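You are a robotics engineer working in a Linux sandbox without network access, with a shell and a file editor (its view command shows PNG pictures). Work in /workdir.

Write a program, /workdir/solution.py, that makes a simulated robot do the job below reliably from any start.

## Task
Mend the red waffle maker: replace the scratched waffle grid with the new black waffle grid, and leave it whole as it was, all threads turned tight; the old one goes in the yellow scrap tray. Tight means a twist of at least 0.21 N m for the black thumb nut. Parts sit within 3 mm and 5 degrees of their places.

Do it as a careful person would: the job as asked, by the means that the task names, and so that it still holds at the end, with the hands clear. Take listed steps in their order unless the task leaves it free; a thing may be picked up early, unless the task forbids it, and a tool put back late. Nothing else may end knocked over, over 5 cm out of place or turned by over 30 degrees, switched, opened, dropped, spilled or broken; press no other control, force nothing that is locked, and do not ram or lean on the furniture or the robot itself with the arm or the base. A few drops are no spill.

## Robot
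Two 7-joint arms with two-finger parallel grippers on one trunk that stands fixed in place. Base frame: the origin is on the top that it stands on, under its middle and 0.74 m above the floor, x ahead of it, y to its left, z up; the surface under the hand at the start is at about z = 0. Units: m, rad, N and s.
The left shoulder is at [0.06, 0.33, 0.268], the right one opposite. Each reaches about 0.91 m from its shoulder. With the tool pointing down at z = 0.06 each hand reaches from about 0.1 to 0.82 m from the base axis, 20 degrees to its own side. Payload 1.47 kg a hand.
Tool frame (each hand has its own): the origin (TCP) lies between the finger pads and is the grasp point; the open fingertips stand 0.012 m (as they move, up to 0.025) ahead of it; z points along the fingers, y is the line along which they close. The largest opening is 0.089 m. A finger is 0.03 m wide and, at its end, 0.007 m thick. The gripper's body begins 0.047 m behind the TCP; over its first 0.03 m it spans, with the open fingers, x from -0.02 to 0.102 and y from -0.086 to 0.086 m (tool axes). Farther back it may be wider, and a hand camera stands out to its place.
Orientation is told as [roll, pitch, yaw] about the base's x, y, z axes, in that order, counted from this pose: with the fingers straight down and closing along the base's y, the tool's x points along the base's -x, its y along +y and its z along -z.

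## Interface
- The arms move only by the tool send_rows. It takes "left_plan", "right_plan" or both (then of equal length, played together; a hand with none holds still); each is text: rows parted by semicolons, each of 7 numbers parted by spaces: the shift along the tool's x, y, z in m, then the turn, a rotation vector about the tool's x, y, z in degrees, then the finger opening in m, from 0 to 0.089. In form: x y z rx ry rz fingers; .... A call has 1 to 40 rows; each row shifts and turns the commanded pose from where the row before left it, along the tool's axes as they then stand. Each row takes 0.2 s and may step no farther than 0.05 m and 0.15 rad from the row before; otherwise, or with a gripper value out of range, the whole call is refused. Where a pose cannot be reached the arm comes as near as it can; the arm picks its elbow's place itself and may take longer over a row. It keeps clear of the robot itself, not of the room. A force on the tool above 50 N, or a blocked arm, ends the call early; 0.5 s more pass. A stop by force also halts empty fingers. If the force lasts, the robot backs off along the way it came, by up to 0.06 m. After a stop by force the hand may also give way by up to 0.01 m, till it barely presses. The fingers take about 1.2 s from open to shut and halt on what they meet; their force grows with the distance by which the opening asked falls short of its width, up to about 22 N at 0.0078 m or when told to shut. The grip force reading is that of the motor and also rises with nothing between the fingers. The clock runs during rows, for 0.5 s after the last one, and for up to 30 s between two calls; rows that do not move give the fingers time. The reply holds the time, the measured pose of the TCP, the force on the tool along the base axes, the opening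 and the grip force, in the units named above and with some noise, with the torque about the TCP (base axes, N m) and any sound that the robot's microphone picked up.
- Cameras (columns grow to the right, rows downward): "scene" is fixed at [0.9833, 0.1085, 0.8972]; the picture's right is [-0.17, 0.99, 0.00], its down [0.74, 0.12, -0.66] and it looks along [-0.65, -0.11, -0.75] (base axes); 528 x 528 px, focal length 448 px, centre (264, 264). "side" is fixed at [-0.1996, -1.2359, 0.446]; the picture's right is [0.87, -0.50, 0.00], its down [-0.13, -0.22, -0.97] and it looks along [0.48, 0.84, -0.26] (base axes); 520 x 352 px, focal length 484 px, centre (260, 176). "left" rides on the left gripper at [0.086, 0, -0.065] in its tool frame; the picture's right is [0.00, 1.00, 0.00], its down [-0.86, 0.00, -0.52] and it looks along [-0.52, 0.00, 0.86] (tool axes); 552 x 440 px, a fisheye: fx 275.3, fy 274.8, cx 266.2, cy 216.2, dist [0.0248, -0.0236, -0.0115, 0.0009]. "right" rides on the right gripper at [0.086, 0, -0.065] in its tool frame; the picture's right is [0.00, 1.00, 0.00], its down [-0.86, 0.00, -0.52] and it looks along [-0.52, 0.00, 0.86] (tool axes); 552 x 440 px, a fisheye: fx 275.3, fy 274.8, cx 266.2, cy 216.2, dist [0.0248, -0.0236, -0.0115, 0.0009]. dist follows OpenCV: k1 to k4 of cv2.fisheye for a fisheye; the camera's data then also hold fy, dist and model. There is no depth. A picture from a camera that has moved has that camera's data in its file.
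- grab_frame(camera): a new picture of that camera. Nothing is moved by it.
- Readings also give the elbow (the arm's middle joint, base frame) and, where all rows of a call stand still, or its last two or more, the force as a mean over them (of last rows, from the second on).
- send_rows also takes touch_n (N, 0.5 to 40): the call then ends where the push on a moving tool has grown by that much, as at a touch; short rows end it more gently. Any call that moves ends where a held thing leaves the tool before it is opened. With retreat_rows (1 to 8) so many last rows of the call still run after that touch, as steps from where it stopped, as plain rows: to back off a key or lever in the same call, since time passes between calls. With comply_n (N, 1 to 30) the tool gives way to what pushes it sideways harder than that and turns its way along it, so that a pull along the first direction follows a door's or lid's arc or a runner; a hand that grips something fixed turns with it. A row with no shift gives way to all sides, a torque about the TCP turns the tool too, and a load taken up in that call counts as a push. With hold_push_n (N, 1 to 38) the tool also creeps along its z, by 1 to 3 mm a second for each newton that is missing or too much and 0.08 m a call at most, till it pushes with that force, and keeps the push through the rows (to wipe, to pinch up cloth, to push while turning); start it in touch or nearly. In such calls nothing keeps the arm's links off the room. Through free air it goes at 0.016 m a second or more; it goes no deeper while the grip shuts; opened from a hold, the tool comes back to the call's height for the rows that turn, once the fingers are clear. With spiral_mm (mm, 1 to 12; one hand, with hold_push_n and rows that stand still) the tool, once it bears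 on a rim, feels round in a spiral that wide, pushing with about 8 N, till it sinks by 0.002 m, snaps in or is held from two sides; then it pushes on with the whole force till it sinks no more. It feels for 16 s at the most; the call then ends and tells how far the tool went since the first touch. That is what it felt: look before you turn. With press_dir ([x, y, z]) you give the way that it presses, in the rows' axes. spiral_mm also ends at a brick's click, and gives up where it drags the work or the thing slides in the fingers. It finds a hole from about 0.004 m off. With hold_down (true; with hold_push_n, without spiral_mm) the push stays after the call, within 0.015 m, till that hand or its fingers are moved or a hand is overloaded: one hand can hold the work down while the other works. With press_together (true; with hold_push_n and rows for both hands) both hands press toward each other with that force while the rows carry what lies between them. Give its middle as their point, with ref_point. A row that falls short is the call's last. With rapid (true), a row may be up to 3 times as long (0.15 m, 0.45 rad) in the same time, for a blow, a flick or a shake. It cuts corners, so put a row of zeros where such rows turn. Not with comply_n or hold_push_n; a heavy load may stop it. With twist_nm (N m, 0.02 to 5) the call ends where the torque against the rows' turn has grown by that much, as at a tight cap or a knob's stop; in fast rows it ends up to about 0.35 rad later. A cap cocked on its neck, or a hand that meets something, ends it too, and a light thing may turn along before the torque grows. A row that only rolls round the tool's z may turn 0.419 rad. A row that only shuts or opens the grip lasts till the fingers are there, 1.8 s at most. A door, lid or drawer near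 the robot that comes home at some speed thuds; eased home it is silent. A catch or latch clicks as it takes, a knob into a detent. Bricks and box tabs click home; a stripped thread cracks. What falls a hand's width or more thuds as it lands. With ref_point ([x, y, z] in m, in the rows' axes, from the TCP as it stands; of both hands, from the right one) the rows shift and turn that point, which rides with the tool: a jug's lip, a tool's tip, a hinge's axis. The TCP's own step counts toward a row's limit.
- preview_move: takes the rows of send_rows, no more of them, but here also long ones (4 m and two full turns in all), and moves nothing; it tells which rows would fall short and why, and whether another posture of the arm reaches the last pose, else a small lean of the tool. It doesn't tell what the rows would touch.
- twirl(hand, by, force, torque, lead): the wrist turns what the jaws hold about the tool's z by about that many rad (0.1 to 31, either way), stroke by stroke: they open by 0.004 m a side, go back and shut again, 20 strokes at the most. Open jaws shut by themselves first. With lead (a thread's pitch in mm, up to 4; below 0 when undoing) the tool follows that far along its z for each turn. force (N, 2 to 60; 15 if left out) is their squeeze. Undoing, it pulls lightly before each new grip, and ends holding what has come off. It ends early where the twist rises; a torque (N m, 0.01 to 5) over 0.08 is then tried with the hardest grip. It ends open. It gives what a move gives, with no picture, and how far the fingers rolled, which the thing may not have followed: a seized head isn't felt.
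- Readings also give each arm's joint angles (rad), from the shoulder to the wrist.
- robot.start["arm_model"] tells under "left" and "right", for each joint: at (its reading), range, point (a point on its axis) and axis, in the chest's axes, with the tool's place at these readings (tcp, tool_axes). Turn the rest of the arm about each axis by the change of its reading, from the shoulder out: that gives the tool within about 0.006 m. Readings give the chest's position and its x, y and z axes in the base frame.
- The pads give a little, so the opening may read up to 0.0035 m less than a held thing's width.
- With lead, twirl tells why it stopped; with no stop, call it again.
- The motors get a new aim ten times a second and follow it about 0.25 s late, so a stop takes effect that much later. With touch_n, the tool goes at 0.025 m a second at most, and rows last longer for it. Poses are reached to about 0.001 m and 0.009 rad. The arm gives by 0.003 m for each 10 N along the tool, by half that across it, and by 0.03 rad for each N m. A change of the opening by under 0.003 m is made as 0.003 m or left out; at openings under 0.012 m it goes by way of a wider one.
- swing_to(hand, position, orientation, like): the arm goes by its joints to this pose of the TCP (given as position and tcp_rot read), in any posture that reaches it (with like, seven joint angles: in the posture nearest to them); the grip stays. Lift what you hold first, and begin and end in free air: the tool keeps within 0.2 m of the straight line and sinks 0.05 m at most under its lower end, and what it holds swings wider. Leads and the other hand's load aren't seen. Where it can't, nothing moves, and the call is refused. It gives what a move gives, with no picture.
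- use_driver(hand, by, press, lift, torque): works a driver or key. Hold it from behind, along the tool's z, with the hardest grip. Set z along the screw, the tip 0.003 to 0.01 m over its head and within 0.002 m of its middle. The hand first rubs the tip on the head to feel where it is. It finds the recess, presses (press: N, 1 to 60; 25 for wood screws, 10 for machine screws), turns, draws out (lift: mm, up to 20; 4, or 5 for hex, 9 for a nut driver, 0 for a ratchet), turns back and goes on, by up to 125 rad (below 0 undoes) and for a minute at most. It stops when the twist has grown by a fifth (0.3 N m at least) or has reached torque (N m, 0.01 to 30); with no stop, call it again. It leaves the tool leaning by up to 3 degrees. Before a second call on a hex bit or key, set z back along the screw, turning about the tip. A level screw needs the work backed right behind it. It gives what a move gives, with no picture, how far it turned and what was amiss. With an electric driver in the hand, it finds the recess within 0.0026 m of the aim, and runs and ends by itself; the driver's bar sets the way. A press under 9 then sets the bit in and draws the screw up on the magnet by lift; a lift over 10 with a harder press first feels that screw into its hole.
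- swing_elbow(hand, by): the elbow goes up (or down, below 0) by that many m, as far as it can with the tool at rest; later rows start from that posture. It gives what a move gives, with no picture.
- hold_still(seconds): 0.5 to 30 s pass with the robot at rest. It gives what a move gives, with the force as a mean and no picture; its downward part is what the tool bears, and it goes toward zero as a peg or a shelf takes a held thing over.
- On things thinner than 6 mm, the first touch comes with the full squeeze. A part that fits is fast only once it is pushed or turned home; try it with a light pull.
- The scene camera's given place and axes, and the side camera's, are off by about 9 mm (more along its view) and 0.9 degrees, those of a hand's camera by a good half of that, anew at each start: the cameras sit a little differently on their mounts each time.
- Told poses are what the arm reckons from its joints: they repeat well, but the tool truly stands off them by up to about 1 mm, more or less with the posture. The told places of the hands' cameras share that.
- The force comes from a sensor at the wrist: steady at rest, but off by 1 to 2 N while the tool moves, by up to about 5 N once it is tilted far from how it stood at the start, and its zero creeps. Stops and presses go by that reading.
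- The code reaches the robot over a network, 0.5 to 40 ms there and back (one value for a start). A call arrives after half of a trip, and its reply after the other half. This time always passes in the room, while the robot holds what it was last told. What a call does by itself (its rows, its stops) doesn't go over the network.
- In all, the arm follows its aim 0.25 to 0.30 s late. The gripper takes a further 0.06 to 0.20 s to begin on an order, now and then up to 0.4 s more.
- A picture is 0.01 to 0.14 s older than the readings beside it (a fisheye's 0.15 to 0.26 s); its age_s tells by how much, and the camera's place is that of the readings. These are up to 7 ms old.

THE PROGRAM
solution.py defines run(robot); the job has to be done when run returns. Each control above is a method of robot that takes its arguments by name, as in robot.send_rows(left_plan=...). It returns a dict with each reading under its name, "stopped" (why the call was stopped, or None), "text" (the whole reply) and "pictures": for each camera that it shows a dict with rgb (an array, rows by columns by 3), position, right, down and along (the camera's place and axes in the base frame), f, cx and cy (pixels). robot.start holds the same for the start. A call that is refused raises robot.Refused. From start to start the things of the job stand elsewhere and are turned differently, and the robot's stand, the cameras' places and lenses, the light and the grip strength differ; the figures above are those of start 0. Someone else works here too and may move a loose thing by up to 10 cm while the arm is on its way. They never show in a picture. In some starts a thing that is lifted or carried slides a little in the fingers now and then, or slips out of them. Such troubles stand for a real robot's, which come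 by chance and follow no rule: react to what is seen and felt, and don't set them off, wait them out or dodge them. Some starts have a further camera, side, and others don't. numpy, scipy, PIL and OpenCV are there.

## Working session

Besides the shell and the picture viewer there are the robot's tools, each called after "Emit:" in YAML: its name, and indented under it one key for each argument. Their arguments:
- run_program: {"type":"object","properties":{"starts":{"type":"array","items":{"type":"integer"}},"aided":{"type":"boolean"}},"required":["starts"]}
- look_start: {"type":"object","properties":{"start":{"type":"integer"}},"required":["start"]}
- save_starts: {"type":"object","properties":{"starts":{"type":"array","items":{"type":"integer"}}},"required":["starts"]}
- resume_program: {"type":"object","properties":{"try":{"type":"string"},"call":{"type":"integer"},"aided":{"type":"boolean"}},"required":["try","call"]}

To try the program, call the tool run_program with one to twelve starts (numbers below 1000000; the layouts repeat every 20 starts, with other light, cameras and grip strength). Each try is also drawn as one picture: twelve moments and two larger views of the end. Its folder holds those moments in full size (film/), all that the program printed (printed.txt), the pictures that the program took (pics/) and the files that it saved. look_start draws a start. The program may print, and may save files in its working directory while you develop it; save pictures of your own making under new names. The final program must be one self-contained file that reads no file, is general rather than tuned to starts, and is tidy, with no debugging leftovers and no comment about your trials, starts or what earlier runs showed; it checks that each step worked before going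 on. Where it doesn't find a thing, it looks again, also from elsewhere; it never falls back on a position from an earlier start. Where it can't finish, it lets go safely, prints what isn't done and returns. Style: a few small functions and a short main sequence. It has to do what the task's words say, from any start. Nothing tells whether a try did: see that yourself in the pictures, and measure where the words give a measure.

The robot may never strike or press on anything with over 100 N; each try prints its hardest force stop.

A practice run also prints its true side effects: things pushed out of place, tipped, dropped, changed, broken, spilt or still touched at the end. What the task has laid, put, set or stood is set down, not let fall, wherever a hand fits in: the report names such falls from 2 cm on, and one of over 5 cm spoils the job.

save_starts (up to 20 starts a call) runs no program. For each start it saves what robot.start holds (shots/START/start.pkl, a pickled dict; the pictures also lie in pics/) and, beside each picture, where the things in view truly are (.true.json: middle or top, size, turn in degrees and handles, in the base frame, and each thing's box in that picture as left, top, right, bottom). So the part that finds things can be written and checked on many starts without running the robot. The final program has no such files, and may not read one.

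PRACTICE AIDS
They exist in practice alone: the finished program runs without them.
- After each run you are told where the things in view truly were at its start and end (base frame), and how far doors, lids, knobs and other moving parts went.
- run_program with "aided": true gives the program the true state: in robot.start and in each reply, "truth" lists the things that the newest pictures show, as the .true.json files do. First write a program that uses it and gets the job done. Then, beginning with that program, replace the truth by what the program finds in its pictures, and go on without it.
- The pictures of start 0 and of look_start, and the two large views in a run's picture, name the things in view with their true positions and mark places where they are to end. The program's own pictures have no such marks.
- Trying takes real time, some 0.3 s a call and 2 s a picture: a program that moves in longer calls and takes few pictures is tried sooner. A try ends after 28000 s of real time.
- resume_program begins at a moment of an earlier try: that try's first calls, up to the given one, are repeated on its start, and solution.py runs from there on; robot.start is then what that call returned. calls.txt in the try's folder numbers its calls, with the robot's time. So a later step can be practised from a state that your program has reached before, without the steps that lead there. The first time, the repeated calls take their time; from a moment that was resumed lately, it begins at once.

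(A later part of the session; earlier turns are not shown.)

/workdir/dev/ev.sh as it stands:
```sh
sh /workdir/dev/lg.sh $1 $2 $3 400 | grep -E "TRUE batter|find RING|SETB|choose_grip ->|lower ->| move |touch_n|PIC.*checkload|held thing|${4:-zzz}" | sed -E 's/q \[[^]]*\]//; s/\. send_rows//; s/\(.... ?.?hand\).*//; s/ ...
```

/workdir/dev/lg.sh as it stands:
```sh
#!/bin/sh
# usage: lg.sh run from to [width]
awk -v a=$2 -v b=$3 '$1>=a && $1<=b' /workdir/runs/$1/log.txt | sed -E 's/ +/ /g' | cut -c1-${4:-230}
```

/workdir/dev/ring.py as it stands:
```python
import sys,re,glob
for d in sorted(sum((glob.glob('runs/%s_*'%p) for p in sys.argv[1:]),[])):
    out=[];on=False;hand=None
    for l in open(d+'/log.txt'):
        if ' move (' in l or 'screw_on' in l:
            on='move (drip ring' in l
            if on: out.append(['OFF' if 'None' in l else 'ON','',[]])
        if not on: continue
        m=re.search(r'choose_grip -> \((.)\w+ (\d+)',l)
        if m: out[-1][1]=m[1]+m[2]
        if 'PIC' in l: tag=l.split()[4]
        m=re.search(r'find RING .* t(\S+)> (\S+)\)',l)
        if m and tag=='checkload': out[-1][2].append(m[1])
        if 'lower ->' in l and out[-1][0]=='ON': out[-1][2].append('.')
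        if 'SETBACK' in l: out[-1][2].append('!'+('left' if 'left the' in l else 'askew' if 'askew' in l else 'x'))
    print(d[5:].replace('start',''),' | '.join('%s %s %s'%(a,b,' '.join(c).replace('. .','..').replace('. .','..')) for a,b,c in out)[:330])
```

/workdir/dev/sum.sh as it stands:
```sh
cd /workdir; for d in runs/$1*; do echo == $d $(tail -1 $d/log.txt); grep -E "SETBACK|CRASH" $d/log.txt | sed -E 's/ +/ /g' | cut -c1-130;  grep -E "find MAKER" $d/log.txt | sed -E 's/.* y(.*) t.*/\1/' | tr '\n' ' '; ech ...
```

Emit:
run_program:
  starts: [50,51,52,53,54,55,56,57,58,59,67,68]

```text
start 50: the program ran to its end; ended at 1550 s after 625 calls; force stops 0; side effects: none; picture: runs/033_start50/film.png
truly, at the start (base frame, m): black waffle grid middle [0.311, 0.359, 0.009], turned -91.0 degrees; batter drip ring middle [0.365, 0.0, 0.077], turned -90.0 degrees; black thumb nut middle [0.365, 0.11, 0.085], turned -90.0 degrees; black thumb nut middle [0.365, -0.11, 0.085], turned -90.0 degrees; scratched waffle grid middle [0.365, 0.0, 0.071], turned -90.0 degrees; scrap top [0.304, -0.327, 0.004], turned -70.0 degrees; red waffle maker lid middle [0.52, 0.0, 0.206], turned to 112.0 degrees (shut 0.0, open 112.0); red waffle maker middle [0.37, 0.0, 0.055], turned -90.0 degrees; yellow scrap tray middle [0.304, -0.327, 0.015], turned -70.0 degrees; waffle maker leaflet middle [0.618, -0.385, 0.133], turned -90.0 degrees
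truly, at the end (base frame, m): black waffle grid middle [0.366, -0.001, 0.071], turned -90.0 degrees; batter drip ring middle [0.366, -0.001, 0.076], turned -90.0 degrees; black thumb nut middle [0.365, 0.11, 0.085], turned 126.0 degrees; black thumb nut middle [0.365, -0.11, 0.085], turned -83.0 degrees; scratched waffle grid middle [0.303, -0.327, 0.013], turned -69.0 degrees; scrap top [0.304, -0.327, 0.004], turned -70.0 degrees; strawberry pan middle [0.295, 0.631, 0.03], turned -90.0 degrees; chocolate chip pan middle [0.295, 0.723, 0.03], turned -90.0 degrees; topping lid middle [0.44, 0.631, 0.013], turned -90.0 degrees; topping lid middle [0.44, 0.723, 0.013], turned -90.0 degrees; blueberry pan middle [0.295, 0.815, 0.03], turned -90.0 degrees; topping lid middle [0.44, 0.815, 0.013], turned -90.0 degrees; yellow scrap tray middle [0.304, -0.327, 0.015], turned -70.0 degrees; waffle maker leaflet middle [0.618, -0.385, 0.133], turned -90.0 degrees
truly, parts that move: red waffle maker lid turns from 0 (shut) to 112 (open) degrees: 112 at the start, 112 to 112 on the way, 112 at the end
The waffle maker is mended.

start 51: the program ran to its end; ended at 1474 s after 556 calls; force stops 0; side effects: none; picture: runs/033_start51/film.png
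truly, at the start (base frame, m): black waffle grid middle [0.254, 0.318, 0.009], turned -108.0 degrees; batter drip ring middle [0.315, -0.05, 0.077], turned -90.0 degrees; black thumb nut middle [0.315, 0.06, 0.085], turned -90.0 degrees; black thumb nut middle [0.315, -0.16, 0.085], turned -90.0 degrees; scratched waffle grid middle [0.315, -0.05, 0.071], turned -90.0 degrees; scrap top [0.326, -0.361, 0.004], turned -101.0 degrees; red waffle maker lid middle [0.47, -0.05, 0.206], turned to 112.0 degrees (shut 0.0, open 112.0); red waffle maker middle [0.32, -0.05, 0.055], turned -90.0 degrees; yellow scrap tray middle [0.326, -0.361, 0.015], turned -101.0 degrees; waffle maker leaflet middle [0.569, -0.382, 0.133], turned -90.0 degrees
truly, at the end (base frame, m): black waffle grid middle [0.316, -0.05, 0.071], turned 90.0 degrees; batter drip ring middle [0.315, -0.05, 0.076], turned -90.0 degrees; black thumb nut middle [0.315, 0.06, 0.085], turned -176.0 degrees; black thumb nut middle [0.315, -0.16, 0.085], turned 164.0 degrees; scratched waffle grid middle [0.325, -0.361, 0.013], turned -101.0 degrees; scrap top [0.326, -0.361, 0.004], turned -101.0 degrees; strawberry pan middle [0.245, 0.581, 0.03], turned -90.0 degrees; chocolate chip pan middle [0.245, 0.673, 0.03], turned -90.0 degrees; topping lid middle [0.39, 0.581, 0.013], turned -90.0 degrees; topping lid middle [0.39, 0.673, 0.013], turned -90.0 degrees; blueberry pan middle [0.245, 0.765, 0.03], turned -90.0 degrees; topping lid middle [0.39, 0.765, 0.013], turned -90.0 degrees; yellow scrap tray middle [0.326, -0.361, 0.015], turned -101.0 degrees; waffle maker leaflet middle [0.569, -0.382, 0.133], turned -90.0 degrees
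truly, parts that move: red waffle maker lid turns from 0 (shut) to 112 (open) degrees: 112 at the start, 112 to 112 on the way, 112 at the end
The waffle maker is mended.

start 52: the program ran to its end; ended at 1341 s after 462 calls; force stops 0; side effects: none; picture: runs/033_start52/film.png
truly, at the start (base frame, m): black waffle grid middle [0.274, 0.388, 0.009], turned 28.0 degrees; batter drip ring middle [0.365, 0.0, 0.077], turned -90.0 degrees; black thumb nut middle [0.365, 0.11, 0.085], turned -90.0 degrees; black thumb nut middle [0.365, -0.11, 0.085], turned -90.0 degrees; scratched waffle grid middle [0.365, 0.0, 0.071], turned -90.0 degrees; scrap top [0.304, -0.349, 0.004], turned -110.0 degrees; red waffle maker lid middle [0.52, 0.0, 0.206], turned to 112.0 degrees (shut 0.0, open 112.0); red waffle maker middle [0.37, 0.0, 0.055], turned -90.0 degrees; yellow scrap tray middle [0.304, -0.349, 0.015], turned -110.0 degrees; waffle maker leaflet middle [0.58, -0.371, 0.133], turned -85.0 degrees
truly, at the end (base frame, m): black waffle grid middle [0.365, 0.001, 0.071], turned -90.0 degrees; batter drip ring middle [0.364, 0.0, 0.076], turned -90.0 degrees; black thumb nut middle [0.365, 0.11, 0.085], turned 129.0 degrees; black thumb nut middle [0.365, -0.11, 0.085], turned -90.0 degrees; scratched waffle grid middle [0.305, -0.348, 0.013], turned -110.0 degrees; scrap top [0.304, -0.349, 0.004], turned -110.0 degrees; strawberry pan middle [0.295, 0.631, 0.03], turned -90.0 degrees; chocolate chip pan middle [0.295, 0.723, 0.03], turned -90.0 degrees; topping lid middle [0.44, 0.631, 0.013], turned -90.0 degrees; topping lid middle [0.44, 0.723, 0.013], turned -90.0 degrees; blueberry pan middle [0.295, 0.815, 0.03],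 turned -90.0 degrees; yellow scrap tray middle [0.304, -0.349, 0.015], turned -110.0 degrees; waffle maker leaflet middle [0.58, -0.371, 0.133], turned -85.0 degrees; topping lid middle [0.44, 0.815, 0.013], turned -90.0 degrees
truly, parts that move: red waffle maker lid turns from 0 (shut) to 112 (open) degrees: 112 at the start, 112 to 112 on the way, 112 at the end
The waffle maker is mended.

start 53: the program ran to its end; ended at 1313 s after 468 calls; force stops 0; side effects: none; picture: runs/033_start53/film.png
truly, at the start (base frame, m): black waffle grid middle [0.399, 0.284, 0.009], turned -135.0 degrees; batter drip ring middle [0.365, -0.1, 0.077], turned -90.0 degrees; black thumb nut middle [0.365, 0.01, 0.085], turned -90.0 degrees; black thumb nut middle [0.365, -0.21, 0.085], turned -90.0 degrees; scratched waffle grid middle [0.365, -0.1, 0.071], turned -90.0 degrees; scrap top [0.327, -0.413, 0.004], turned -97.0 degrees; red waffle maker lid middle [0.52, -0.1, 0.206], turned to 112.0 degrees (shut 0.0, open 112.0); red waffle maker middle [0.37, -0.1, 0.055], turned -90.0 degrees; yellow scrap tray middle [0.327, -0.413, 0.015], turned -97.0 degrees; waffle maker leaflet middle [0.579, -0.481, 0.133], turned -90.0 degrees
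truly, at the end (base frame, m): black waffle grid middle [0.365, -0.1, 0.071], turned 90.0 degrees; batter drip ring middle [0.366, -0.1, 0.076], turned -90.0 degrees; black thumb nut middle [0.365, 0.01, 0.085], turned 118.0 degrees; black thumb nut middle [0.365, -0.21, 0.085], turned 143.0 degrees; scratched waffle grid middle [0.327, -0.412, 0.013], turned -97.0 degrees; scrap top [0.327, -0.413, 0.004], turned -97.0 degrees; chocolate chip pan middle [0.295, 0.623, 0.03], turned -90.0 degrees; strawberry pan middle [0.295, 0.531, 0.03], turned -90.0 degrees; blueberry pan middle [0.295, 0.715, 0.03], turned -90.0 degrees; topping lid middle [0.44, 0.623, 0.013], turned -90.0 degrees; topping lid middle [0.44, 0.531, 0.013], turned -90.0 degrees; waffle maker leaflet middle [0.579, -0.481, 0.133], turned -90.0 degrees; topping lid middle [0.44, 0.715, 0.013], turned -90.0 degrees; yellow scrap tray middle [0.327, -0.413, 0.015], turned -97.0 degrees; topping cooler leaflet middle [0.634, 0.84, 0.133], turned -90.0 degrees
truly, parts that move: red waffle maker lid turns from 0 (shut) to 112 (open) degrees: 112 at the start, 112 to 112 on the way, 112 at the end
The waffle maker is mended.

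start 54: the program ran to its end; ended at 1330 s after 462 calls; force stops 0; side effects: none; picture: runs/033_start54/film.png
truly, at the start (base frame, m): black waffle grid middle [0.399, 0.366, 0.009], turned -2.0 degrees; batter drip ring middle [0.365, 0.05, 0.077], turned -90.0 degrees; black thumb nut middle [0.365, 0.16, 0.085], turned -90.0 degrees; black thumb nut middle [0.365, -0.06, 0.085], turned -90.0 degrees; scratched waffle grid middle [0.365, 0.05, 0.071], turned -90.0 degrees; scrap top [0.334, -0.279, 0.004], turned -100.0 degrees; red waffle maker lid middle [0.52, 0.05, 0.206], turned to 112.0 degrees (shut 0.0, open 112.0); waffle maker leaflet middle [0.614, -0.292, 0.133], turned -93.0 degrees; yellow scrap tray middle [0.334, -0.279, 0.015], turned -100.0 degrees; red waffle maker middle [0.37, 0.05, 0.055], turned -90.0 degrees
truly, at the end (base frame, m): black waffle grid middle [0.365, 0.05, 0.071], turned -90.0 degrees; batter drip ring middle [0.365, 0.049, 0.076], turned -90.0 degrees; black thumb nut middle [0.365, 0.16, 0.085], turned 50.0 degrees; black thumb nut middle [0.365, -0.06, 0.085], turned 108.0 degrees; scratched waffle grid middle [0.334, -0.278, 0.013], turned -100.0 degrees; scrap top [0.334, -0.279, 0.004], turned -100.0 degrees; strawberry pan middle [0.295, 0.681, 0.03], turned -90.0 degrees; topping lid middle [0.44, 0.681, 0.013], turned -90.0 degrees; topping lid middle [0.44, 0.773, 0.013], turned -90.0 degrees; yellow scrap tray middle [0.334, -0.279, 0.015], turned -100.0 degrees; topping lid middle [0.44, 0.865, 0.013], turned -90.0 degrees
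truly, parts that move: red waffle maker lid turns from 0 (shut) to 112 (open) degrees: 112 at the start, 112 to 112 on the way, 112 at the end
The waffle maker is mended.

start 55: the program ran to its end; ended at 1372 s after 481 calls; force stops 0; side effects: none; picture: runs/033_start55/film.png
truly, at the start (base frame, m): black waffle grid middle [0.379, 0.406, 0.009], turned -110.0 degrees; batter drip ring middle [0.315, 0.05, 0.077], turned -90.0 degrees; black thumb nut middle [0.315, 0.16, 0.085], turned -90.0 degrees; black thumb nut middle [0.315, -0.06, 0.085], turned -90.0 degrees; scratched waffle grid middle [0.315, 0.05, 0.071], turned -90.0 degrees; scrap top [0.273, -0.297, 0.004], turned -84.0 degrees; red waffle maker lid middle [0.47, 0.05, 0.206], turned to 112.0 degrees (shut 0.0, open 112.0); red waffle maker middle [0.32, 0.05, 0.055], turned -90.0 degrees; waffle maker leaflet middle [0.521, -0.327, 0.133], turned -89.0 degrees; yellow scrap tray middle [0.273, -0.297, 0.015], turned -84.0 degrees
truly, at the end (base frame, m): black waffle grid middle [0.315, 0.049, 0.071], turned 90.0 degrees; batter drip ring middle [0.315, 0.049, 0.076], turned -90.0 degrees; black thumb nut middle [0.315, 0.16, 0.085], turned 43.0 degrees; black thumb nut middle [0.315, -0.06, 0.085], turned 91.0 degrees; scratched waffle grid middle [0.274, -0.297, 0.013], turned 96.0 degrees; scrap top [0.273, -0.297, 0.004], turned -84.0 degrees; strawberry pan middle [0.245, 0.681, 0.03], turned -90.0 degrees; topping lid middle [0.39, 0.681, 0.013], turned -90.0 degrees; chocolate chip pan middle [0.245, 0.773, 0.03], turned -90.0 degrees; topping lid middle [0.39, 0.773, 0.013], turned -90.0 degrees; blueberry pan middle [0.245, 0.865, 0.03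], turned -90.0 degrees; waffle maker leaflet middle [0.521, -0.327, 0.133], turned -89.0 degrees; yellow scrap tray middle [0.273, -0.297, 0.015], turned -84.0 degrees; topping lid middle [0.39, 0.865, 0.013], turned -90.0 degrees
truly, parts that move: red waffle maker lid turns from 0 (shut) to 112 (open) degrees: 112 at the start, 112 to 112 on the way, 112 at the end
The waffle maker is mended.

start 56: the program ran to its end; ended at 1323 s after 463 calls; force stops 0; side effects: none; picture: runs/033_start56/film.png
truly, at the start (base frame, m): black waffle grid middle [0.28, 0.381, 0.009], turned -78.0 degrees; batter drip ring middle [0.365, 0.0, 0.077], turned -90.0 degrees; black thumb nut middle [0.365, 0.11, 0.085], turned -90.0 degrees; black thumb nut middle [0.365, -0.11, 0.085], turned -90.0 degrees; scratched waffle grid middle [0.365, 0.0, 0.071], turned -90.0 degrees; scrap top [0.285, -0.331, 0.004], turned -96.0 degrees; red waffle maker lid middle [0.52, 0.0, 0.206], turned to 112.0 degrees (shut 0.0, open 112.0); red waffle maker middle [0.37, 0.0, 0.055], turned -90.0 degrees; yellow scrap tray middle [0.285, -0.331, 0.015], turned -96.0 degrees; waffle maker leaflet middle [0.611, -0.385, 0.133], turned -90.0 degrees
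truly, at the end (base frame, m): black waffle grid middle [0.366, 0.0, 0.071], turned -90.0 degrees; batter drip ring middle [0.365, 0.0, 0.076], turned -90.0 degrees; black thumb nut middle [0.365, 0.11, 0.085], turned 125.0 degrees; black thumb nut middle [0.365, -0.11, 0.085], turned -89.0 degrees; scratched waffle grid middle [0.285, -0.331, 0.013], turned -96.0 degrees; scrap top [0.285, -0.331, 0.004], turned -96.0 degrees; strawberry pan middle [0.295, 0.631, 0.03], turned -90.0 degrees; chocolate chip pan middle [0.295, 0.723, 0.03], turned -90.0 degrees; topping lid middle [0.44, 0.631, 0.013], turned -90.0 degrees; topping lid middle [0.44, 0.723, 0.013], turned -90.0 degrees; blueberry pan middle [0.295, 0.815, 0.03], turned -90.0 degrees; topping lid middle [0.44, 0.815, 0.013], turned -90.0 degrees; yellow scrap tray middle [0.285, -0.331, 0.015], turned -96.0 degrees; waffle maker leaflet middle [0.611, -0.385, 0.133], turned -90.0 degrees
truly, parts that move: red waffle maker lid turns from 0 (shut) to 112 (open) degrees: 112 at the start, 112 to 112 on the way, 112 at the end
The waffle maker is mended.

start 57: the program ran to its end; ended at 1358 s after 470 calls; force stops 0; side effects: none; picture: runs/033_start57/film.png
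truly, at the start (base frame, m): black waffle grid middle [0.233, 0.152, 0.009], turned 8.0 degrees; batter drip ring middle [0.365, -0.1, 0.077], turned -90.0 degrees; black thumb nut middle [0.365, 0.01, 0.085], turned -90.0 degrees; black thumb nut middle [0.365, -0.21, 0.085], turned -90.0 degrees; scratched waffle grid middle [0.365, -0.1, 0.071], turned -90.0 degrees; scrap top [0.257, -0.427, 0.004], turned -95.0 degrees; red waffle maker lid middle [0.52, -0.1, 0.206], turned to 112.0 degrees (shut 0.0, open 112.0); waffle maker leaflet middle [0.58, -0.466, 0.133], turned -89.0 degrees; yellow scrap tray middle [0.257, -0.427, 0.015], turned -95.0 degrees; red waffle maker middle [0.37, -0.1, 0.055], turned -90.0 degrees
truly, at the end (base frame, m): black waffle grid middle [0.365, -0.099, 0.071], turned 90.0 degrees; batter drip ring middle [0.365, -0.1, 0.076], turned -90.0 degrees; black thumb nut middle [0.365, 0.01, 0.085], turned 100.0 degrees; black thumb nut middle [0.365, -0.21, 0.085], turned -67.0 degrees; scratched waffle grid middle [0.258, -0.428, 0.013], turned -95.0 degrees; scrap top [0.258, -0.427, 0.004], turned -95.0 degrees; chocolate chip pan middle [0.295, 0.623, 0.03], turned -90.0 degrees; strawberry pan middle [0.295, 0.531, 0.03], turned -90.0 degrees; blueberry pan middle [0.295, 0.715, 0.03], turned -90.0 degrees; topping lid middle [0.44, 0.623, 0.013], turned -90.0 degrees; topping lid middle [0.44, 0.531, 0.013], turned -90.0 degrees; topping lid middle [0.44, 0.715, 0.013], turned -90.0 degrees; yellow scrap tray middle [0.258, -0.427, 0.015], turned -95.0 degrees; waffle maker leaflet middle [0.58, -0.466, 0.133], turned -89.0 degrees; topping cooler leaflet middle [0.634, 0.84, 0.133], turned -90.0 degrees
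truly, parts that move: red waffle maker lid turns from 0 (shut) to 112 (open) degrees: 112 at the start, 112 to 112 on the way, 112 at the end
The waffle maker is mended.

start 58: the program ran to its end; ended at 1369 s after 477 calls; force stops 0; side effects: none; picture: runs/033_start58/film.png
truly, at the start (base frame, m): black waffle grid middle [0.361, 0.256, 0.009], turned -177.0 degrees; batter drip ring middle [0.315, 0.0, 0.077], turned -90.0 degrees; black thumb nut middle [0.315, 0.11, 0.085], turned -90.0 degrees; black thumb nut middle [0.315, -0.11, 0.085], turned -90.0 degrees; scratched waffle grid middle [0.315, 0.0, 0.071], turned -90.0 degrees; scrap top [0.321, -0.358, 0.004], turned -85.0 degrees; red waffle maker lid middle [0.47, 0.0, 0.206], turned to 112.0 degrees (shut 0.0, open 112.0); red waffle maker middle [0.32, 0.0, 0.055], turned -90.0 degrees; waffle maker leaflet middle [0.578, -0.335, 0.133], turned -91.0 degrees; yellow scrap tray middle [0.321, -0.358, 0.015], turned -85.0 degrees
truly, at the end (base frame, m): black waffle grid middle [0.315, 0.0, 0.071], turned 90.0 degrees; batter drip ring middle [0.316, 0.0, 0.076], turned -90.0 degrees; black thumb nut middle [0.315, 0.11, 0.085], turned 23.0 degrees; black thumb nut middle [0.315, -0.11, 0.085], turned -66.0 degrees; scratched waffle grid middle [0.321, -0.358, 0.013], turned 95.0 degrees; scrap top [0.321, -0.358, 0.004], turned -85.0 degrees; strawberry pan middle [0.245, 0.631, 0.03], turned -90.0 degrees; chocolate chip pan middle [0.245, 0.723, 0.03], turned -90.0 degrees; topping lid middle [0.39, 0.631, 0.013], turned -90.0 degrees; topping lid middle [0.39, 0.723, 0.013], turned -90.0 degrees; blueberry pan middle [0.245, 0.815, 0.03], turned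 -90.0 degrees; yellow scrap tray middle [0.321, -0.358, 0.015], turned -85.0 degrees; topping lid middle [0.39, 0.815, 0.013], turned -90.0 degrees; waffle maker leaflet middle [0.578, -0.335, 0.133], turned -91.0 degrees
truly, parts that move: red waffle maker lid turns from 0 (shut) to 112 (open) degrees: 112 at the start, 112 to 112 on the way, 112 at the end
The waffle maker is mended.

start 59: the program ran to its end; ended at 1329 s after 463 calls; force stops 0; side effects: none; picture: runs/033_start59/film.png
truly, at the start (base frame, m): black waffle grid middle [0.348, 0.334, 0.009], turned -84.0 degrees; batter drip ring middle [0.365, 0.0, 0.077], turned -90.0 degrees; black thumb nut middle [0.365, 0.11, 0.085], turned -90.0 degrees; black thumb nut middle [0.365, -0.11, 0.085], turned -90.0 degrees; scratched waffle grid middle [0.365, 0.0, 0.071], turned -90.0 degrees; scrap top [0.343, -0.337, 0.004], turned -64.0 degrees; red waffle maker lid middle [0.52, 0.0, 0.206], turned to 112.0 degrees (shut 0.0, open 112.0); red waffle maker middle [0.37, 0.0, 0.055], turned -90.0 degrees; waffle maker leaflet middle [0.618, -0.296, 0.133], turned -89.0 degrees; yellow scrap tray middle [0.343, -0.337, 0.015], turned -64.0 degrees
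truly, at the end (base frame, m): black waffle grid middle [0.365, 0.0, 0.071], turned -90.0 degrees; batter drip ring middle [0.365, 0.0, 0.076], turned -89.0 degrees; black thumb nut middle [0.365, 0.11, 0.085], turned 128.0 degrees; black thumb nut middle [0.365, -0.11, 0.085], turned -87.0 degrees; scratched waffle grid middle [0.343, -0.335, 0.013], turned 116.0 degrees; scrap top [0.343, -0.337, 0.004], turned -64.0 degrees; strawberry pan middle [0.295, 0.631, 0.03], turned -90.0 degrees; chocolate chip pan middle [0.295, 0.723, 0.03], turned -90.0 degrees; topping lid middle [0.44, 0.631, 0.013], turned -90.0 degrees; topping lid middle [0.44, 0.723, 0.013], turned -90.0 degrees; blueberry pan middle [0.295, 0.815, 0.03], turned -90.0 degrees; yellow scrap tray middle [0.343, -0.337, 0.015], turned -64.0 degrees; topping lid middle [0.44, 0.815, 0.013], turned -90.0 degrees
truly, parts that move: red waffle maker lid turns from 0 (shut) to 112 (open) degrees: 112 at the start, 112 to 112 on the way, 112 at the end
The waffle maker is mended.

start 67: the program ran to its end; ended at 1465 s after 541 calls; force stops 0; side effects: none; picture: runs/033_start67/film.png
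truly, at the start (base frame, m): black waffle grid middle [0.198, 0.108, 0.009], turned 11.0 degrees; batter drip ring middle [0.315, -0.25, 0.077], turned -90.0 degrees; black thumb nut middle [0.315, -0.14, 0.085], turned -90.0 degrees; black thumb nut middle [0.315, -0.36, 0.085], turned -90.0 degrees; scratched waffle grid middle [0.315, -0.25, 0.071], turned -90.0 degrees; scrap top [0.181, -0.557, 0.004], turned -94.0 degrees; red waffle maker lid middle [0.47, -0.25, 0.206], turned to 112.0 degrees (shut 0.0, open 112.0); red waffle maker middle [0.32, -0.25, 0.055], turned -90.0 degrees; waffle maker leaflet middle [0.57, -0.589, 0.133], turned -89.0 degrees; yellow scrap tray middle [0.181, -0.557, 0.015], turned -94.0 degrees
truly, at the end (base frame, m): black waffle grid middle [0.315, -0.249, 0.071], turned -90.0 degrees; batter drip ring middle [0.315, -0.251, 0.076], turned -90.0 degrees; black thumb nut middle [0.315, -0.14, 0.085], turned 124.0 degrees; black thumb nut middle [0.315, -0.36, 0.085], turned 105.0 degrees; scratched waffle grid middle [0.182, -0.557, 0.013], turned -94.0 degrees; scrap top [0.181, -0.557, 0.004], turned -94.0 degrees; blueberry pan middle [0.245, 0.565, 0.03], turned -90.0 degrees; chocolate chip pan middle [0.245, 0.473, 0.03], turned -90.0 degrees; topping lid middle [0.39, 0.565, 0.013], turned -90.0 degrees; yellow scrap tray middle [0.181, -0.557, 0.015], turned -94.0 degrees; topping lid middle [0.39, 0.473, 0.013], turned -90.0 degrees; strawberry pan middle [0.245, 0.381, 0.03], turned -90.0 degrees; waffle maker leaflet middle [0.57, -0.589, 0.133], turned -89.0 degrees; topping lid middle [0.39, 0.381, 0.013], turned -90.0 degrees; topping cooler leaflet middle [0.584, 0.69, 0.133], turned -90.0 degrees;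 red waffle maker lid middle [0.47, -0.25, 0.206], turned to 112.0 degrees (shut 0.0, open 112.0)
truly, parts that move: red waffle maker lid turns from 0 (shut) to 112 (open) degrees: 112 at the start, 112 to 112 on the way, 112 at the end
The waffle maker is mended.

start 68: the program ran to its end; ended at 1316 s after 444 calls; force stops 0; side effects: none; picture: runs/033_start68/film.png
truly, at the start (base frame, m): black waffle grid middle [0.213, 0.025, 0.009], turned -76.0 degrees; batter drip ring middle [0.365, -0.3, 0.077], turned -90.0 degrees; black thumb nut middle [0.365, -0.19, 0.085], turned -90.0 degrees; black thumb nut middle [0.365, -0.41, 0.085], turned -90.0 degrees; scratched waffle grid middle [0.365, -0.3, 0.071], turned -90.0 degrees; scrap top [0.204, -0.621, 0.004], turned -62.0 degrees; red waffle maker lid middle [0.52, -0.3, 0.206], turned to 112.0 degrees (shut 0.0, open 112.0); waffle maker leaflet middle [0.596, -0.673, 0.133], turned -92.0 degrees; red waffle maker middle [0.37, -0.3, 0.055], turned -90.0 degrees; yellow scrap tray middle [0.204, -0.621, 0.015], turned -62.0 degrees
truly, at the end (base frame, m): black waffle grid middle [0.365, -0.299, 0.071], turned -90.0 degrees; batter drip ring middle [0.366, -0.299, 0.076], turned -90.0 degrees; black thumb nut middle [0.365, -0.19, 0.085], turned 114.0 degrees; black thumb nut middle [0.365, -0.41, 0.085], turned 96.0 degrees; scratched waffle grid middle [0.205, -0.621, 0.013], turned 118.0 degrees; scrap top [0.204, -0.621, 0.004], turned -62.0 degrees; topping lid middle [0.44, 0.515, 0.013], turned -90.0 degrees; yellow scrap tray middle [0.204, -0.621, 0.015], turned -62.0 degrees; waffle maker leaflet middle [0.596, -0.673, 0.133], turned -92.0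 degrees; topping lid middle [0.44, 0.423, 0.013], turned -90.0 degrees; red waffle maker lid middle [0.52, -0.3, 0.206], turned to 112.0 degrees (shut 0.0, open 112.0); topping cooler leaflet middle [0.634, 0.64, 0.133], turned -90.0 degrees; strawberry pan middle [0.295, 0.331, 0.03], turned -90.0 degrees; red waffle maker middle [0.37, -0.3, 0.055], turned -90.0 degrees; topping lid middle [0.44, 0.331, 0.013], turned -90.0 degrees
truly, parts that move: red waffle maker lid turns from 0 (shut) to 112 (open) degrees: 112 at the start, 112 to 112 on the way, 112 at the end
The waffle maker is mended.
```

```bash
cd /workdir && sh dev/sum.sh 033 | cut -c1-200 | grep -vE "^-?[0-9]+\.[0-9] " ; python dev/ring.py 033; grep -c "torque asked" runs/033*/log.txt | tr '\n' ' '; grep -h "torque asked" runs/033_start50/log.txt | sed -E 's/.*>>//' | cut -c1-500
```

```text
== runs/033_start50 625 1550.5 END real 1974 s
 415 939.6 SETBACK the drip ring does not go over the studs
0.0007 0.0018 0.0009 0.0002 | 0.0000 | 0.0141 0.0147 0.0146 0.0142 0.0148 0.0153 0.0153 0.0148 0.0152 0.0148 0.0153 0.0142 0.0148 0.0161 0.0148 0.0139 0.0156 0.0145 0.0154 0.0152 0.0145 0.0152 0.0146 
== runs/033_start51 556 1474.2 END real 1861 s
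 228 671.5 SETBACK stopped in row 12 (left hand): the held thing left the tool; the commanded pose is now the measured one
 331 841.3 SETBACK stopped in row 10 (left hand): the held thing left the tool; the commanded pose is now the measured one
0.0016 0.0014 0.0014 0.0000 | -0.0000 | 0.0008 | 0.0049 0.0047 0.0013 | 0.0052 0.0013 
== runs/033_start52 462 1340.9 END real 1723 s
0.0015 0.0013 0.0012 0.0003 | 0.0002 | 0.0125 0.0033 | 0.0008 | 0.0009 
== runs/033_start53 468 1312.6 END real 1672 s
0.0018 0.0012 0.0013 0.0001 | 0.0005 | 0.0007 | 0.0009 | 0.0005 
== runs/033_start54 462 1330.2 END real 1682 s
0.0010 0.0010 0.0016 0.0001 | -0.0003 | -0.0005 | 0.0001 | 0.0039 0.0003 
== runs/033_start55 481 1372.0 END real 1760 s
0.0012 0.0008 0.0010 -0.0004 | -0.0001 | 0.0145 0.0000 | 0.0001 | 0.0036 0.0041 -0.0000 
== runs/033_start56 463 1322.8 END real 1687 s
0.0008 0.0020 0.0010 0.0002 | -0.0001 | -0.0004 | 0.0015 | 0.0044 0.0014 
== runs/033_start57 470 1358.1 END real 1750 s
0.0021 0.0009 0.0013 -0.0003 | -0.0002 | 0.0142 0.0008 | 0.0010 | 0.0003 
== runs/033_start58 477 1369.0 END real 1738 s
0.0012 0.0018 0.0012 0.0000 | 0.0003 | 0.0011 | 0.0004 | 0.0008 
== runs/033_start59 463 1328.8 END real 1696 s
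0.0012 0.0013 0.0011 -0.0001 | -0.0005 | -0.0003 | 0.0045 0.0041 0.0009 | 0.0006 
== runs/033_start67 541 1465.0 END real 1783 s
 284 767.0 SETBACK the fingers do not get round the new grid
 302 792.9 SETBACK the new grid is no longer where it was
0.0018 0.0013 0.0014 0.0000 | 0.0008 | 0.0148 0.0020 | 0.0007 | 0.0007 
== runs/033_start68 444 1315.8 END real 1679 s
0.0022 0.0012 0.0012 -0.0001 | 0.0003 | 0.0018 | 0.0008 | 0.0008 
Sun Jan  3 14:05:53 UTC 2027
033_50 OFF l0 1.1 0.7 | ON l0 1.4 0.4 .... 0.5 .... 0.5 .... 0.4 .... 0.3 .... 0.4 .... 0.2 .... 0.7 !x | ON l0 1.4 0.3 .... 0.3 .
033_51 OFF l0 2.0 !left | OFF l1 16.8 0.7 | ON l0 1.8 1.6 .
033_52 OFF l0 1.1 0.3 | ON l0 1.5 0.2 ..
033_53 OFF l0 1.7 0.3 | ON l0 1.6 0.4 .
033_54 OFF l0 1.7 0.1 | ON l0 1.6 0.6 .
033_55 OFF l0 1.2 0.4 | ON l0 1.4 0.5 ..
033_56 OFF l0 1.8 0.5 | ON l0 1.6 0.4 .
033_57 OFF l0 1.9 0.8 | ON l0 2.1 0.6 ..
033_58 OFF l0 7.6 0.4 | ON l0 1.3 0.4 .
033_59 OFF l0 1.2 0.5 | ON l0 1.5 0.3 .
033_67 OFF l0 2.3 0.4 | ON l0 1.8 0.4 ..
033_68 OFF r2 2.0 0.3 | ON r2 1.5 0.4 .
runs/033_start50/log.txt:2 runs/033_start51/log.txt:2 runs/033_start52/log.txt:2 runs/033_start53/log.txt:2 runs/033_start54/log.txt:2 runs/033_start55/log.txt:2 runs/033_start56/log.txt:2 runs/033_start57/log.txt:2 runs/033_start58/log.txt:2 runs/033_start59/log.txt:2 runs/033_start67/log.txt:2 runs/033_start68/log.txt:2  ['fingers rolled: 3.107', 'strokes: 4', 'stopped: the twist at the wrist rose to the torque asked for']
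 ['fingers rolled: 17.837', 'strokes: 8', 'stopped: the twist at the wrist rose to the torque asked for']
```

View /workdir/runs/033_start50/film.png

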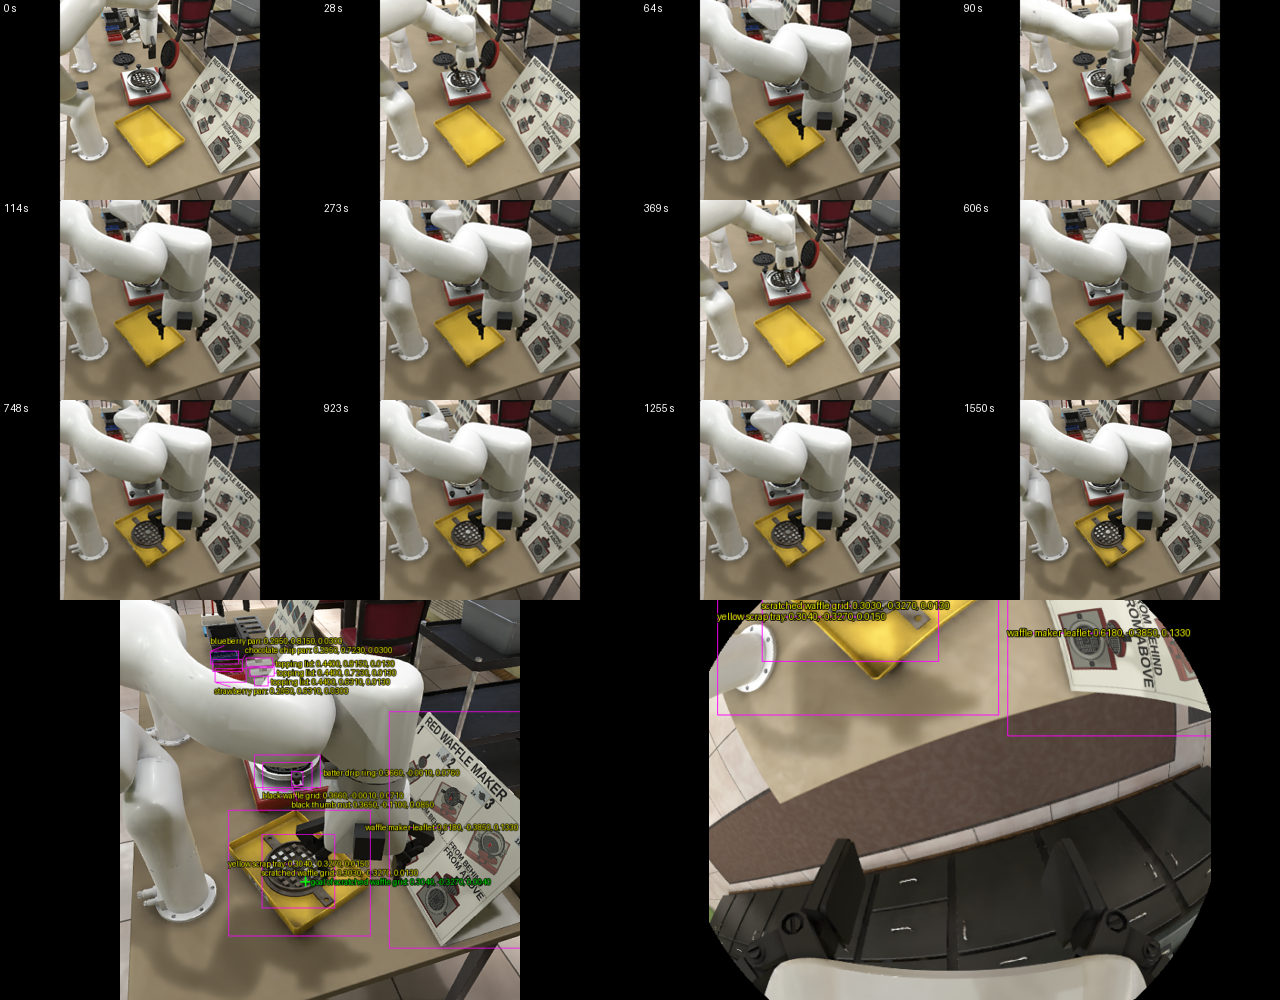

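```bash
cd /workdir && grep -E "find MAKER" runs/033_start50/log.txt | sed -E 's/ +/ /g' | cut -c1-100; sh dev/ev.sh 033_start50 285 470 | cut -c1-110 | grep -v "lower ->" | head -80
```

```text
 78 107.5 find MAKER (p014) (<0.3653 -0.0009 0.0000 y-0.1 t0.0> 0.6831) 0.1s
 138 358.1 find MAKER (p025) (<0.3650 0.0000 0.0000 y0.2 t0.0> 0.6985) 0.1s
 270 725.0 find MAKER (p047) (<0.3652 -0.0010 0.0000 y-0.1 t0.0> 0.8029) 0.1s
 299 771.1 find MAKER (p052) (<0.3651 -0.0008 0.0000 y-0.1 t0.0> 0.8098) 0.1s
 434 976.0 find MAKER (p063) (<0.3652 -0.0007 0.0000 y-0.1 t0.0> 0.7979) 0.1s
 443 988.9 find MAKER (p065) (<0.3651 -0.0011 0.0000 y-0.1 t0.0> 0.8047) 0.1s
 485 1059.5 find MAKER (p071) (<0.3653 -0.0009 0.0000 y-0.1 t0.0> 0.6508) 0.1s
 561 1319.5 find MAKER (p086) (<0.3650 -0.0001 0.0000 y0.2 t0.0> 0.6743) 0.1s
288 PIC 50 checkload <0.3666 0.0005 0.1443 y89.6 t0.3>
290  left [0.3656, -0.0006, 0.1048] [ 0.5 0.6 90.1] F [0.7, 0.0, -3.9] op 0.0216  {'touch_n': 1.8} 
291  left [0.3655, -0.0004, 0.0967] [ 0.4 0.6 90. ] F [0.3, 0.1, -2.6] op 0.0216  {'touch_n': 1.8} >> ["stoppe
295 move (drip ring waffle maker <0.0000 0.0000 0.0680 y0.0 t0.0> True)
295 choose_grip -> (left 0 <0.0000 0.0000 0.0000 y0.0 t0.0>)
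305 find RING (p053) (<0.5300 0.2703 0.0007 y-0.2 t0.3> 0.8084)
307  left [0.4397, 0.2707, 0.0303] [ 0.1 0. 89.7] F [0.8, 0.2, 0.2] op 0.0136  {'touch_n': 3} 
309  left [0.4395, 0.2704, 0.0609] [ 0.2 0.1 89.7] F [0.7, 0.1, -1.7] op 0.0053  {'touch_n': 12} 
311 PIC 54 checkload <0.4395 0.2704 0.0607 y89.7 t0.2>
311 find RING (p054) (<0.5289 0.2700 0.0290 y-0.2 t1.4> 0.8181)
316 PIC 55 checkload <0.2756 -0.0014 0.1547 y90.3 t1.4>
316 find RING (p055) (<0.3664 -0.0006 0.1240 y0.1 t0.4> 0.7922)
318  left [0.2762, -0.0023, 0.1146] [-1.3 -0.2 90.3] F [1.0, 0.0, -0.5] op 0.0053  {'touch_n': 1.8} 
319  left [0.2757, -0.0016, 0.1128] [-1.2 -0.2 90.3] F [1.2, 0.1, -0.6] op 0.0053  {'touch_n': 1.8} >> ["stopp
322  left [0.275, -0.0018, 0.1134] [-1.2 -0.4 90.3] F [1.1, 0.2, -1.1] op 0.0053  {'touch_n': 1.8} >> ["stoppe
325  left [0.2752, -0.0017, 0.1133] [-1.2 -0.3 90.3] F [0.4, 0.4, -1.0] op 0.0053  {'touch_n': 1.8} >> ["stopp
328  left [0.2745, -0.0022, 0.1129] [-1.5 -0.6 90.3] F [0.4, 0.3, -1.2] op 0.0053  {'touch_n': 1.8} >> ["stopp
331 PIC 56 checkload <0.2750 -0.0016 0.1191 y90.4 t1.6>
331 find RING (p056) (<0.3657 -0.0008 0.0894 y0.0 t0.5> 0.7956)
333  left [0.2741, -0.0025, 0.1135] [-0.9 -0.8 90.8] F [-0.2, 0.5, -0.7] op 0.0053  {'touch_n': 1.8} >> ["stop
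336  left [0.2758, -0.0051, 0.114] [-0.9 -1. 92.1] F [0.7, 0.3, -0.8] op 0.0053  {'touch_n': 1.8} >> ["stopped
339  left [0.2735, -0.0029, 0.114] [-0.9 -0.9 91.7] F [0.7, 0.5, -0.9] op 0.0053  {'touch_n': 1.8} >> ["stoppe
342  left [0.2754, -0.0028, 0.1135] [-1.1 -0.8 91.1] F [0.7, 0.3, -1.2] op 0.0053  {'touch_n': 1.8} >> ["stopp
345 PIC 57 checkload <0.2753 -0.0027 0.1190 y91.1 t1.4>
345 find RING (p057) (<0.3660 -0.0004 0.0887 y-0.6 t0.5> 0.7828)
347  left [0.2742, -0.0031, 0.1141] [-0.6 -1.2 91. ] F [0.3, 0.4, -1.1] op 0.0053  {'touch_n': 1.8} >> ["stopp
350  left [0.2755, -0.0039, 0.1137] [-0.9 -1.1 91.9] F [0.3, 0.2, -0.7] op 0.0053  {'touch_n': 1.8} >> ["stopp
353  left [0.2745, -0.0052, 0.1142] [-0.5 -1.1 91.4] F [0.8, 0.3, -0.5] op 0.0053  {'touch_n': 1.8} >> ["stopp
356  left [0.2745, -0.0022, 0.1131] [-1.1 -1.2 91.4] F [0.9, 0.1, -0.2] op 0.0053  {'touch_n': 1.8} >> ["stopp
359 PIC 58 checkload <0.2750 -0.0019 0.1190 y91.4 t1.5>
359 find RING (p058) (<0.3657 0.0010 0.0887 y-0.2 t0.4> 0.7690)
361  left [0.2746, -0.0034, 0.1135] [-0.8 -1.2 90.9] F [0.5, 0.6, -0.7] op 0.0053  {'touch_n': 1.8} >> ["stopp
364  left [0.2743, -0.0044, 0.1148] [-0.5 -1.6 91.9] F [0.7, 0.4, -0.7] op 0.0053  {'touch_n': 1.8} >> ["stopp
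367  left [0.2763, -0.0039, 0.1134] [-0.7 -1.5 91.9] F [0.7, 0.2, -0.8] op 0.0053  {'touch_n': 1.8} >> ["stopp
370  left [0.2732, -0.004, 0.1126] [-1. -1.7 91.3] F [0.8, 0.6, -0.8] op 0.0053  {'touch_n': 1.8} >> ["stopped
373 PIC 59 checkload <0.2735 -0.0039 0.1190 y91.2 t1.7>
373 find RING (p059) (<0.3641 -0.0013 0.0889 y-0.4 t0.3> 0.7883)
375  left [0.2748, -0.0024, 0.1141] [-0.6 -1.5 90.7] F [1.2, 0.3, -1.4] op 0.0053  {'touch_n': 1.8} >> ["stopp
378  left [0.2749, -0.0058, 0.113] [-0.8 -1.8 92.2] F [0.6, 0.2, -0.6] op 0.0053  {'touch_n': 1.8} >> ["stoppe
381  left [0.2743, -0.0028, 0.1139] [-0.5 -1.9 91.7] F [1.2, 0.4, -0.8] op 0.0053  {'touch_n': 1.8} >> ["stopp
384  left [0.2752, -0.0044, 0.1137] [-0.7 -1.8 91.3] F [0.5, 0.4, -0.9] op 0.0053  {'touch_n': 1.8} >> ["stopp
387 PIC 60 checkload <0.2747 -0.0043 0.1189 y91.2 t1.8>
387 find RING (p060) (<0.3654 -0.0017 0.0888 y-0.4 t0.4> 0.8075)
389  left [0.2742, -0.0001, 0.1126] [-0.5 -2.2 89.6] F [1.6, 0.2, -1.6] op 0.0053  {'touch_n': 1.8} >> ["stopp
392  left [0.2751, -0.0038, 0.1134] [-0.8 -2. 91. ] F [1.2, 0.5, -0.8] op 0.0053  {'touch_n': 1.8} >> ["stoppe
395  left [0.2728, -0.0027, 0.1128] [-0.5 -2.2 90.5] F [0.5, 0.2, -0.7] op 0.0053  {'touch_n': 1.8} >> ["stopp
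398  left [0.2752, -0.0012, 0.1137] [-0.4 -2. 90.4] F [0.4, 0.6, -1.1] op 0.0053  {'touch_n': 1.8} >> ["stoppe
401 PIC 61 checkload <0.2758 -0.0004 0.1197 y90.4 t2.0>
401 find RING (p061) (<0.3664 0.0009 0.0894 y-0.1 t0.2> 0.8215)
403  left [0.2745, -0.0013, 0.1138] [-0.4 -1.9 89.4] F [0.8, 0.5, -0.9] op 0.0053  {'touch_n': 1.8} >> ["stopp
406  left [0.275, -0.0032, 0.1132] [-1. -2. 91.2] F [0.9, 0.4, -0.8] op 0.0053  {'touch_n': 1.8} >> ["stopped 
409  left [0.274, -0.0033, 0.1139] [-0.4 -2.2 90.8] F [0.9, 0.1, -0.9] op 0.0053  {'touch_n': 1.8} >> ["stoppe
412  left [0.2745, -0.0008, 0.1119] [-0.7 -2.1 90.2] F [1.1, 0.7, -0.7] op 0.0053  {'touch_n': 1.8} >> ["stopp
415 PIC 62 checkload <0.2736 -0.0012 0.1186 y90.3 t2.1>
415 find RING (p062) (<0.3639 0.0001 0.0875 y-0.2 t0.7> 0.8322)
415 SETBACK the drip ring does not go over the studs
420  left [0.439, 0.2686, 0.0386] [-1.5 -2.2 90.2] F [1.2, 0.2, -1.4] op 0.0053  {'touch_n': 3} 
421  left [0.439, 0.2686, 0.0299] [-1.6 -2.2 90.2] F [1.1, 0.4, -1.2] op 0.0053  {'touch_n': 3} >> ["stopped i
428 move (drip ring waffle maker <0.0000 0.0000 0.0680 y0.0 t0.0> True)
439 find RING (p064) (<0.5300 0.2697 -0.0002 y0.2 t0.9> 0.8384)
439 choose_grip -> (left 0 <0.0000 0.0000 0.0000 y0.0 t0.0>)
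449 find RING (p066) (<0.5294 0.2697 0.0006 y0.1 t0.3> 0.8026)
451  left [0.4392, 0.2693, 0.0305] [-0.2 0.1 90. ] F [0.8, 0.1, 0.5] op 0.0145  {'touch_n': 3} 
453  left [0.4395, 0.2699, 0.0611] [ 0. 0.1 90.1] F [1.2, 0.2, -1.4] op 0.0053  {'touch_n': 12} 
455 PIC 67 checkload <0.4393 0.2698 0.0608 y90.0 t0.2>
455 find RING (p067) (<0.5289 0.2698 0.0293 y0.0 t1.4> 0.8177)
460 PIC 68 checkload <0.2743 -0.0007 0.1545 y90.2 t1.5>
460 find RING (p068) (<0.3651 -0.0002 0.1236 y-0.0 t0.3> 0.7817)
462  left [0.2758, -0.0018, 0.1146] [-1.3 0.2 90.6] F [1.1, 0.4, -0.6] op 0.0053  {'touch_n': 1.8} 
463  left [0.2754, -0.002, 0.1105] [-1.3 -0.1 90.6] F [1.0, 0.5, -0.1] op 0.0053  {'touch_n': 1.8} >> ["stoppe
466  left [0.2743, -0.0023, 0.1145] [-1.2 -0.4 90.6] F [1.1, 0.5, -0.6] op 0.0053  {'touch_n': 1.8} >> ["stopp
469  left [0.2748, -0.0015, 0.1114] [-1.4 -0.1 90.5] F [1.2, 0.7, -1.2] op 0.0053  {'touch_n': 1.8} >> ["stopp
```

```bash
cd /workdir && sh dev/lg.sh 033_start67 276 325 400 | grep -E "find|SETB|choose_grip ->|touch_n|PIC" | sed -E 's/q \[[^]]*\]//' | cut -c1-260
```

```text
 276 753.3 PIC 47 inspect <0.3148 -0.2498 0.2104 y-20.2 t0.2>
 276 753.3 find MAKER (p047) (<0.3150 -0.2502 0.0000 y0.0 t0.0> 0.8395) 0.1s
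 276 753.3 choose_grip -> (right 3 <0.0000 0.0000 0.0000 y180.0 t0.0>)
 282 763.0 PIC 48 closelook <0.1978 0.1087 0.0942 y-169.0 t0.5>
 282 763.0 find GRID (p048) (<0.1973 0.1087 0.0006 y-79.1 t0.2> 0.8000) 0.1s
 284 767.0 . send_rows right [0.1973, 0.1091, 0.0434] [ -0.1 -0.1 -169. ] F [-0.4, -0.8, 1.2] op 0.027  {'touch_n': 3} >> ["stopped in row 12 (right hand): the force on the tool changed by as much as was asked; the commanded pose now lies on the row's line, as
 284 767.0 SETBACK the fingers do not get round the new grid
 291 779.2 choose_grip -> (right 2 <0.0000 0.0000 0.0000 y180.0 t0.0>)
 296 785.2 PIC 49 inspect <0.3150 -0.2497 0.2101 y-20.0 t0.1>
 296 785.2 find MAKER (p049) (<0.3149 -0.2501 0.0000 y0.0 t0.0> 0.8316) 0.1s
 296 785.2 choose_grip -> (right 2 <0.0000 0.0000 0.0000 y180.0 t0.0>)
 302 792.9 PIC 50 closelook <0.1980 0.1084 0.0957 y10.7 t0.4>
 302 792.9 find GRID (p050) (<0.1936 0.1084 0.0025 y-80.1 t3.3> 0.0234) 0.2s
 302 792.9 SETBACK the new grid is no longer where it was
 312 808.3 PIC 51 inspect <0.3137 -0.2499 0.2108 y-19.9 t0.3>
 312 808.3 find MAKER (p051) (<0.3150 -0.2502 0.0000 y0.0 t0.0> 0.8355) 0.1s
 318 815.2 PIC 52 search <0.1974 0.1084 0.2404 y-60.0 t0.2>
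 318 815.2 find GRID (p052) (<0.2174 0.1828 -0.0005 y-76.2 t0.1> 0.7677) 2.4s
 318 815.2 choose_grip -> (right 2 <0.0000 0.0000 0.0000 y180.0 t0.0>)
 322 822.4 PIC 53 inspect <0.3145 -0.2501 0.2096 y-20.1 t0.1>
 322 822.4 find MAKER (p053) (<0.3152 -0.2500 0.0000 y-0.0 t0.0> 0.8320) 0.1s
 322 822.4 choose_grip -> (right 2 <0.0000 0.0000 0.0000 y180.0 t0.0>)
```

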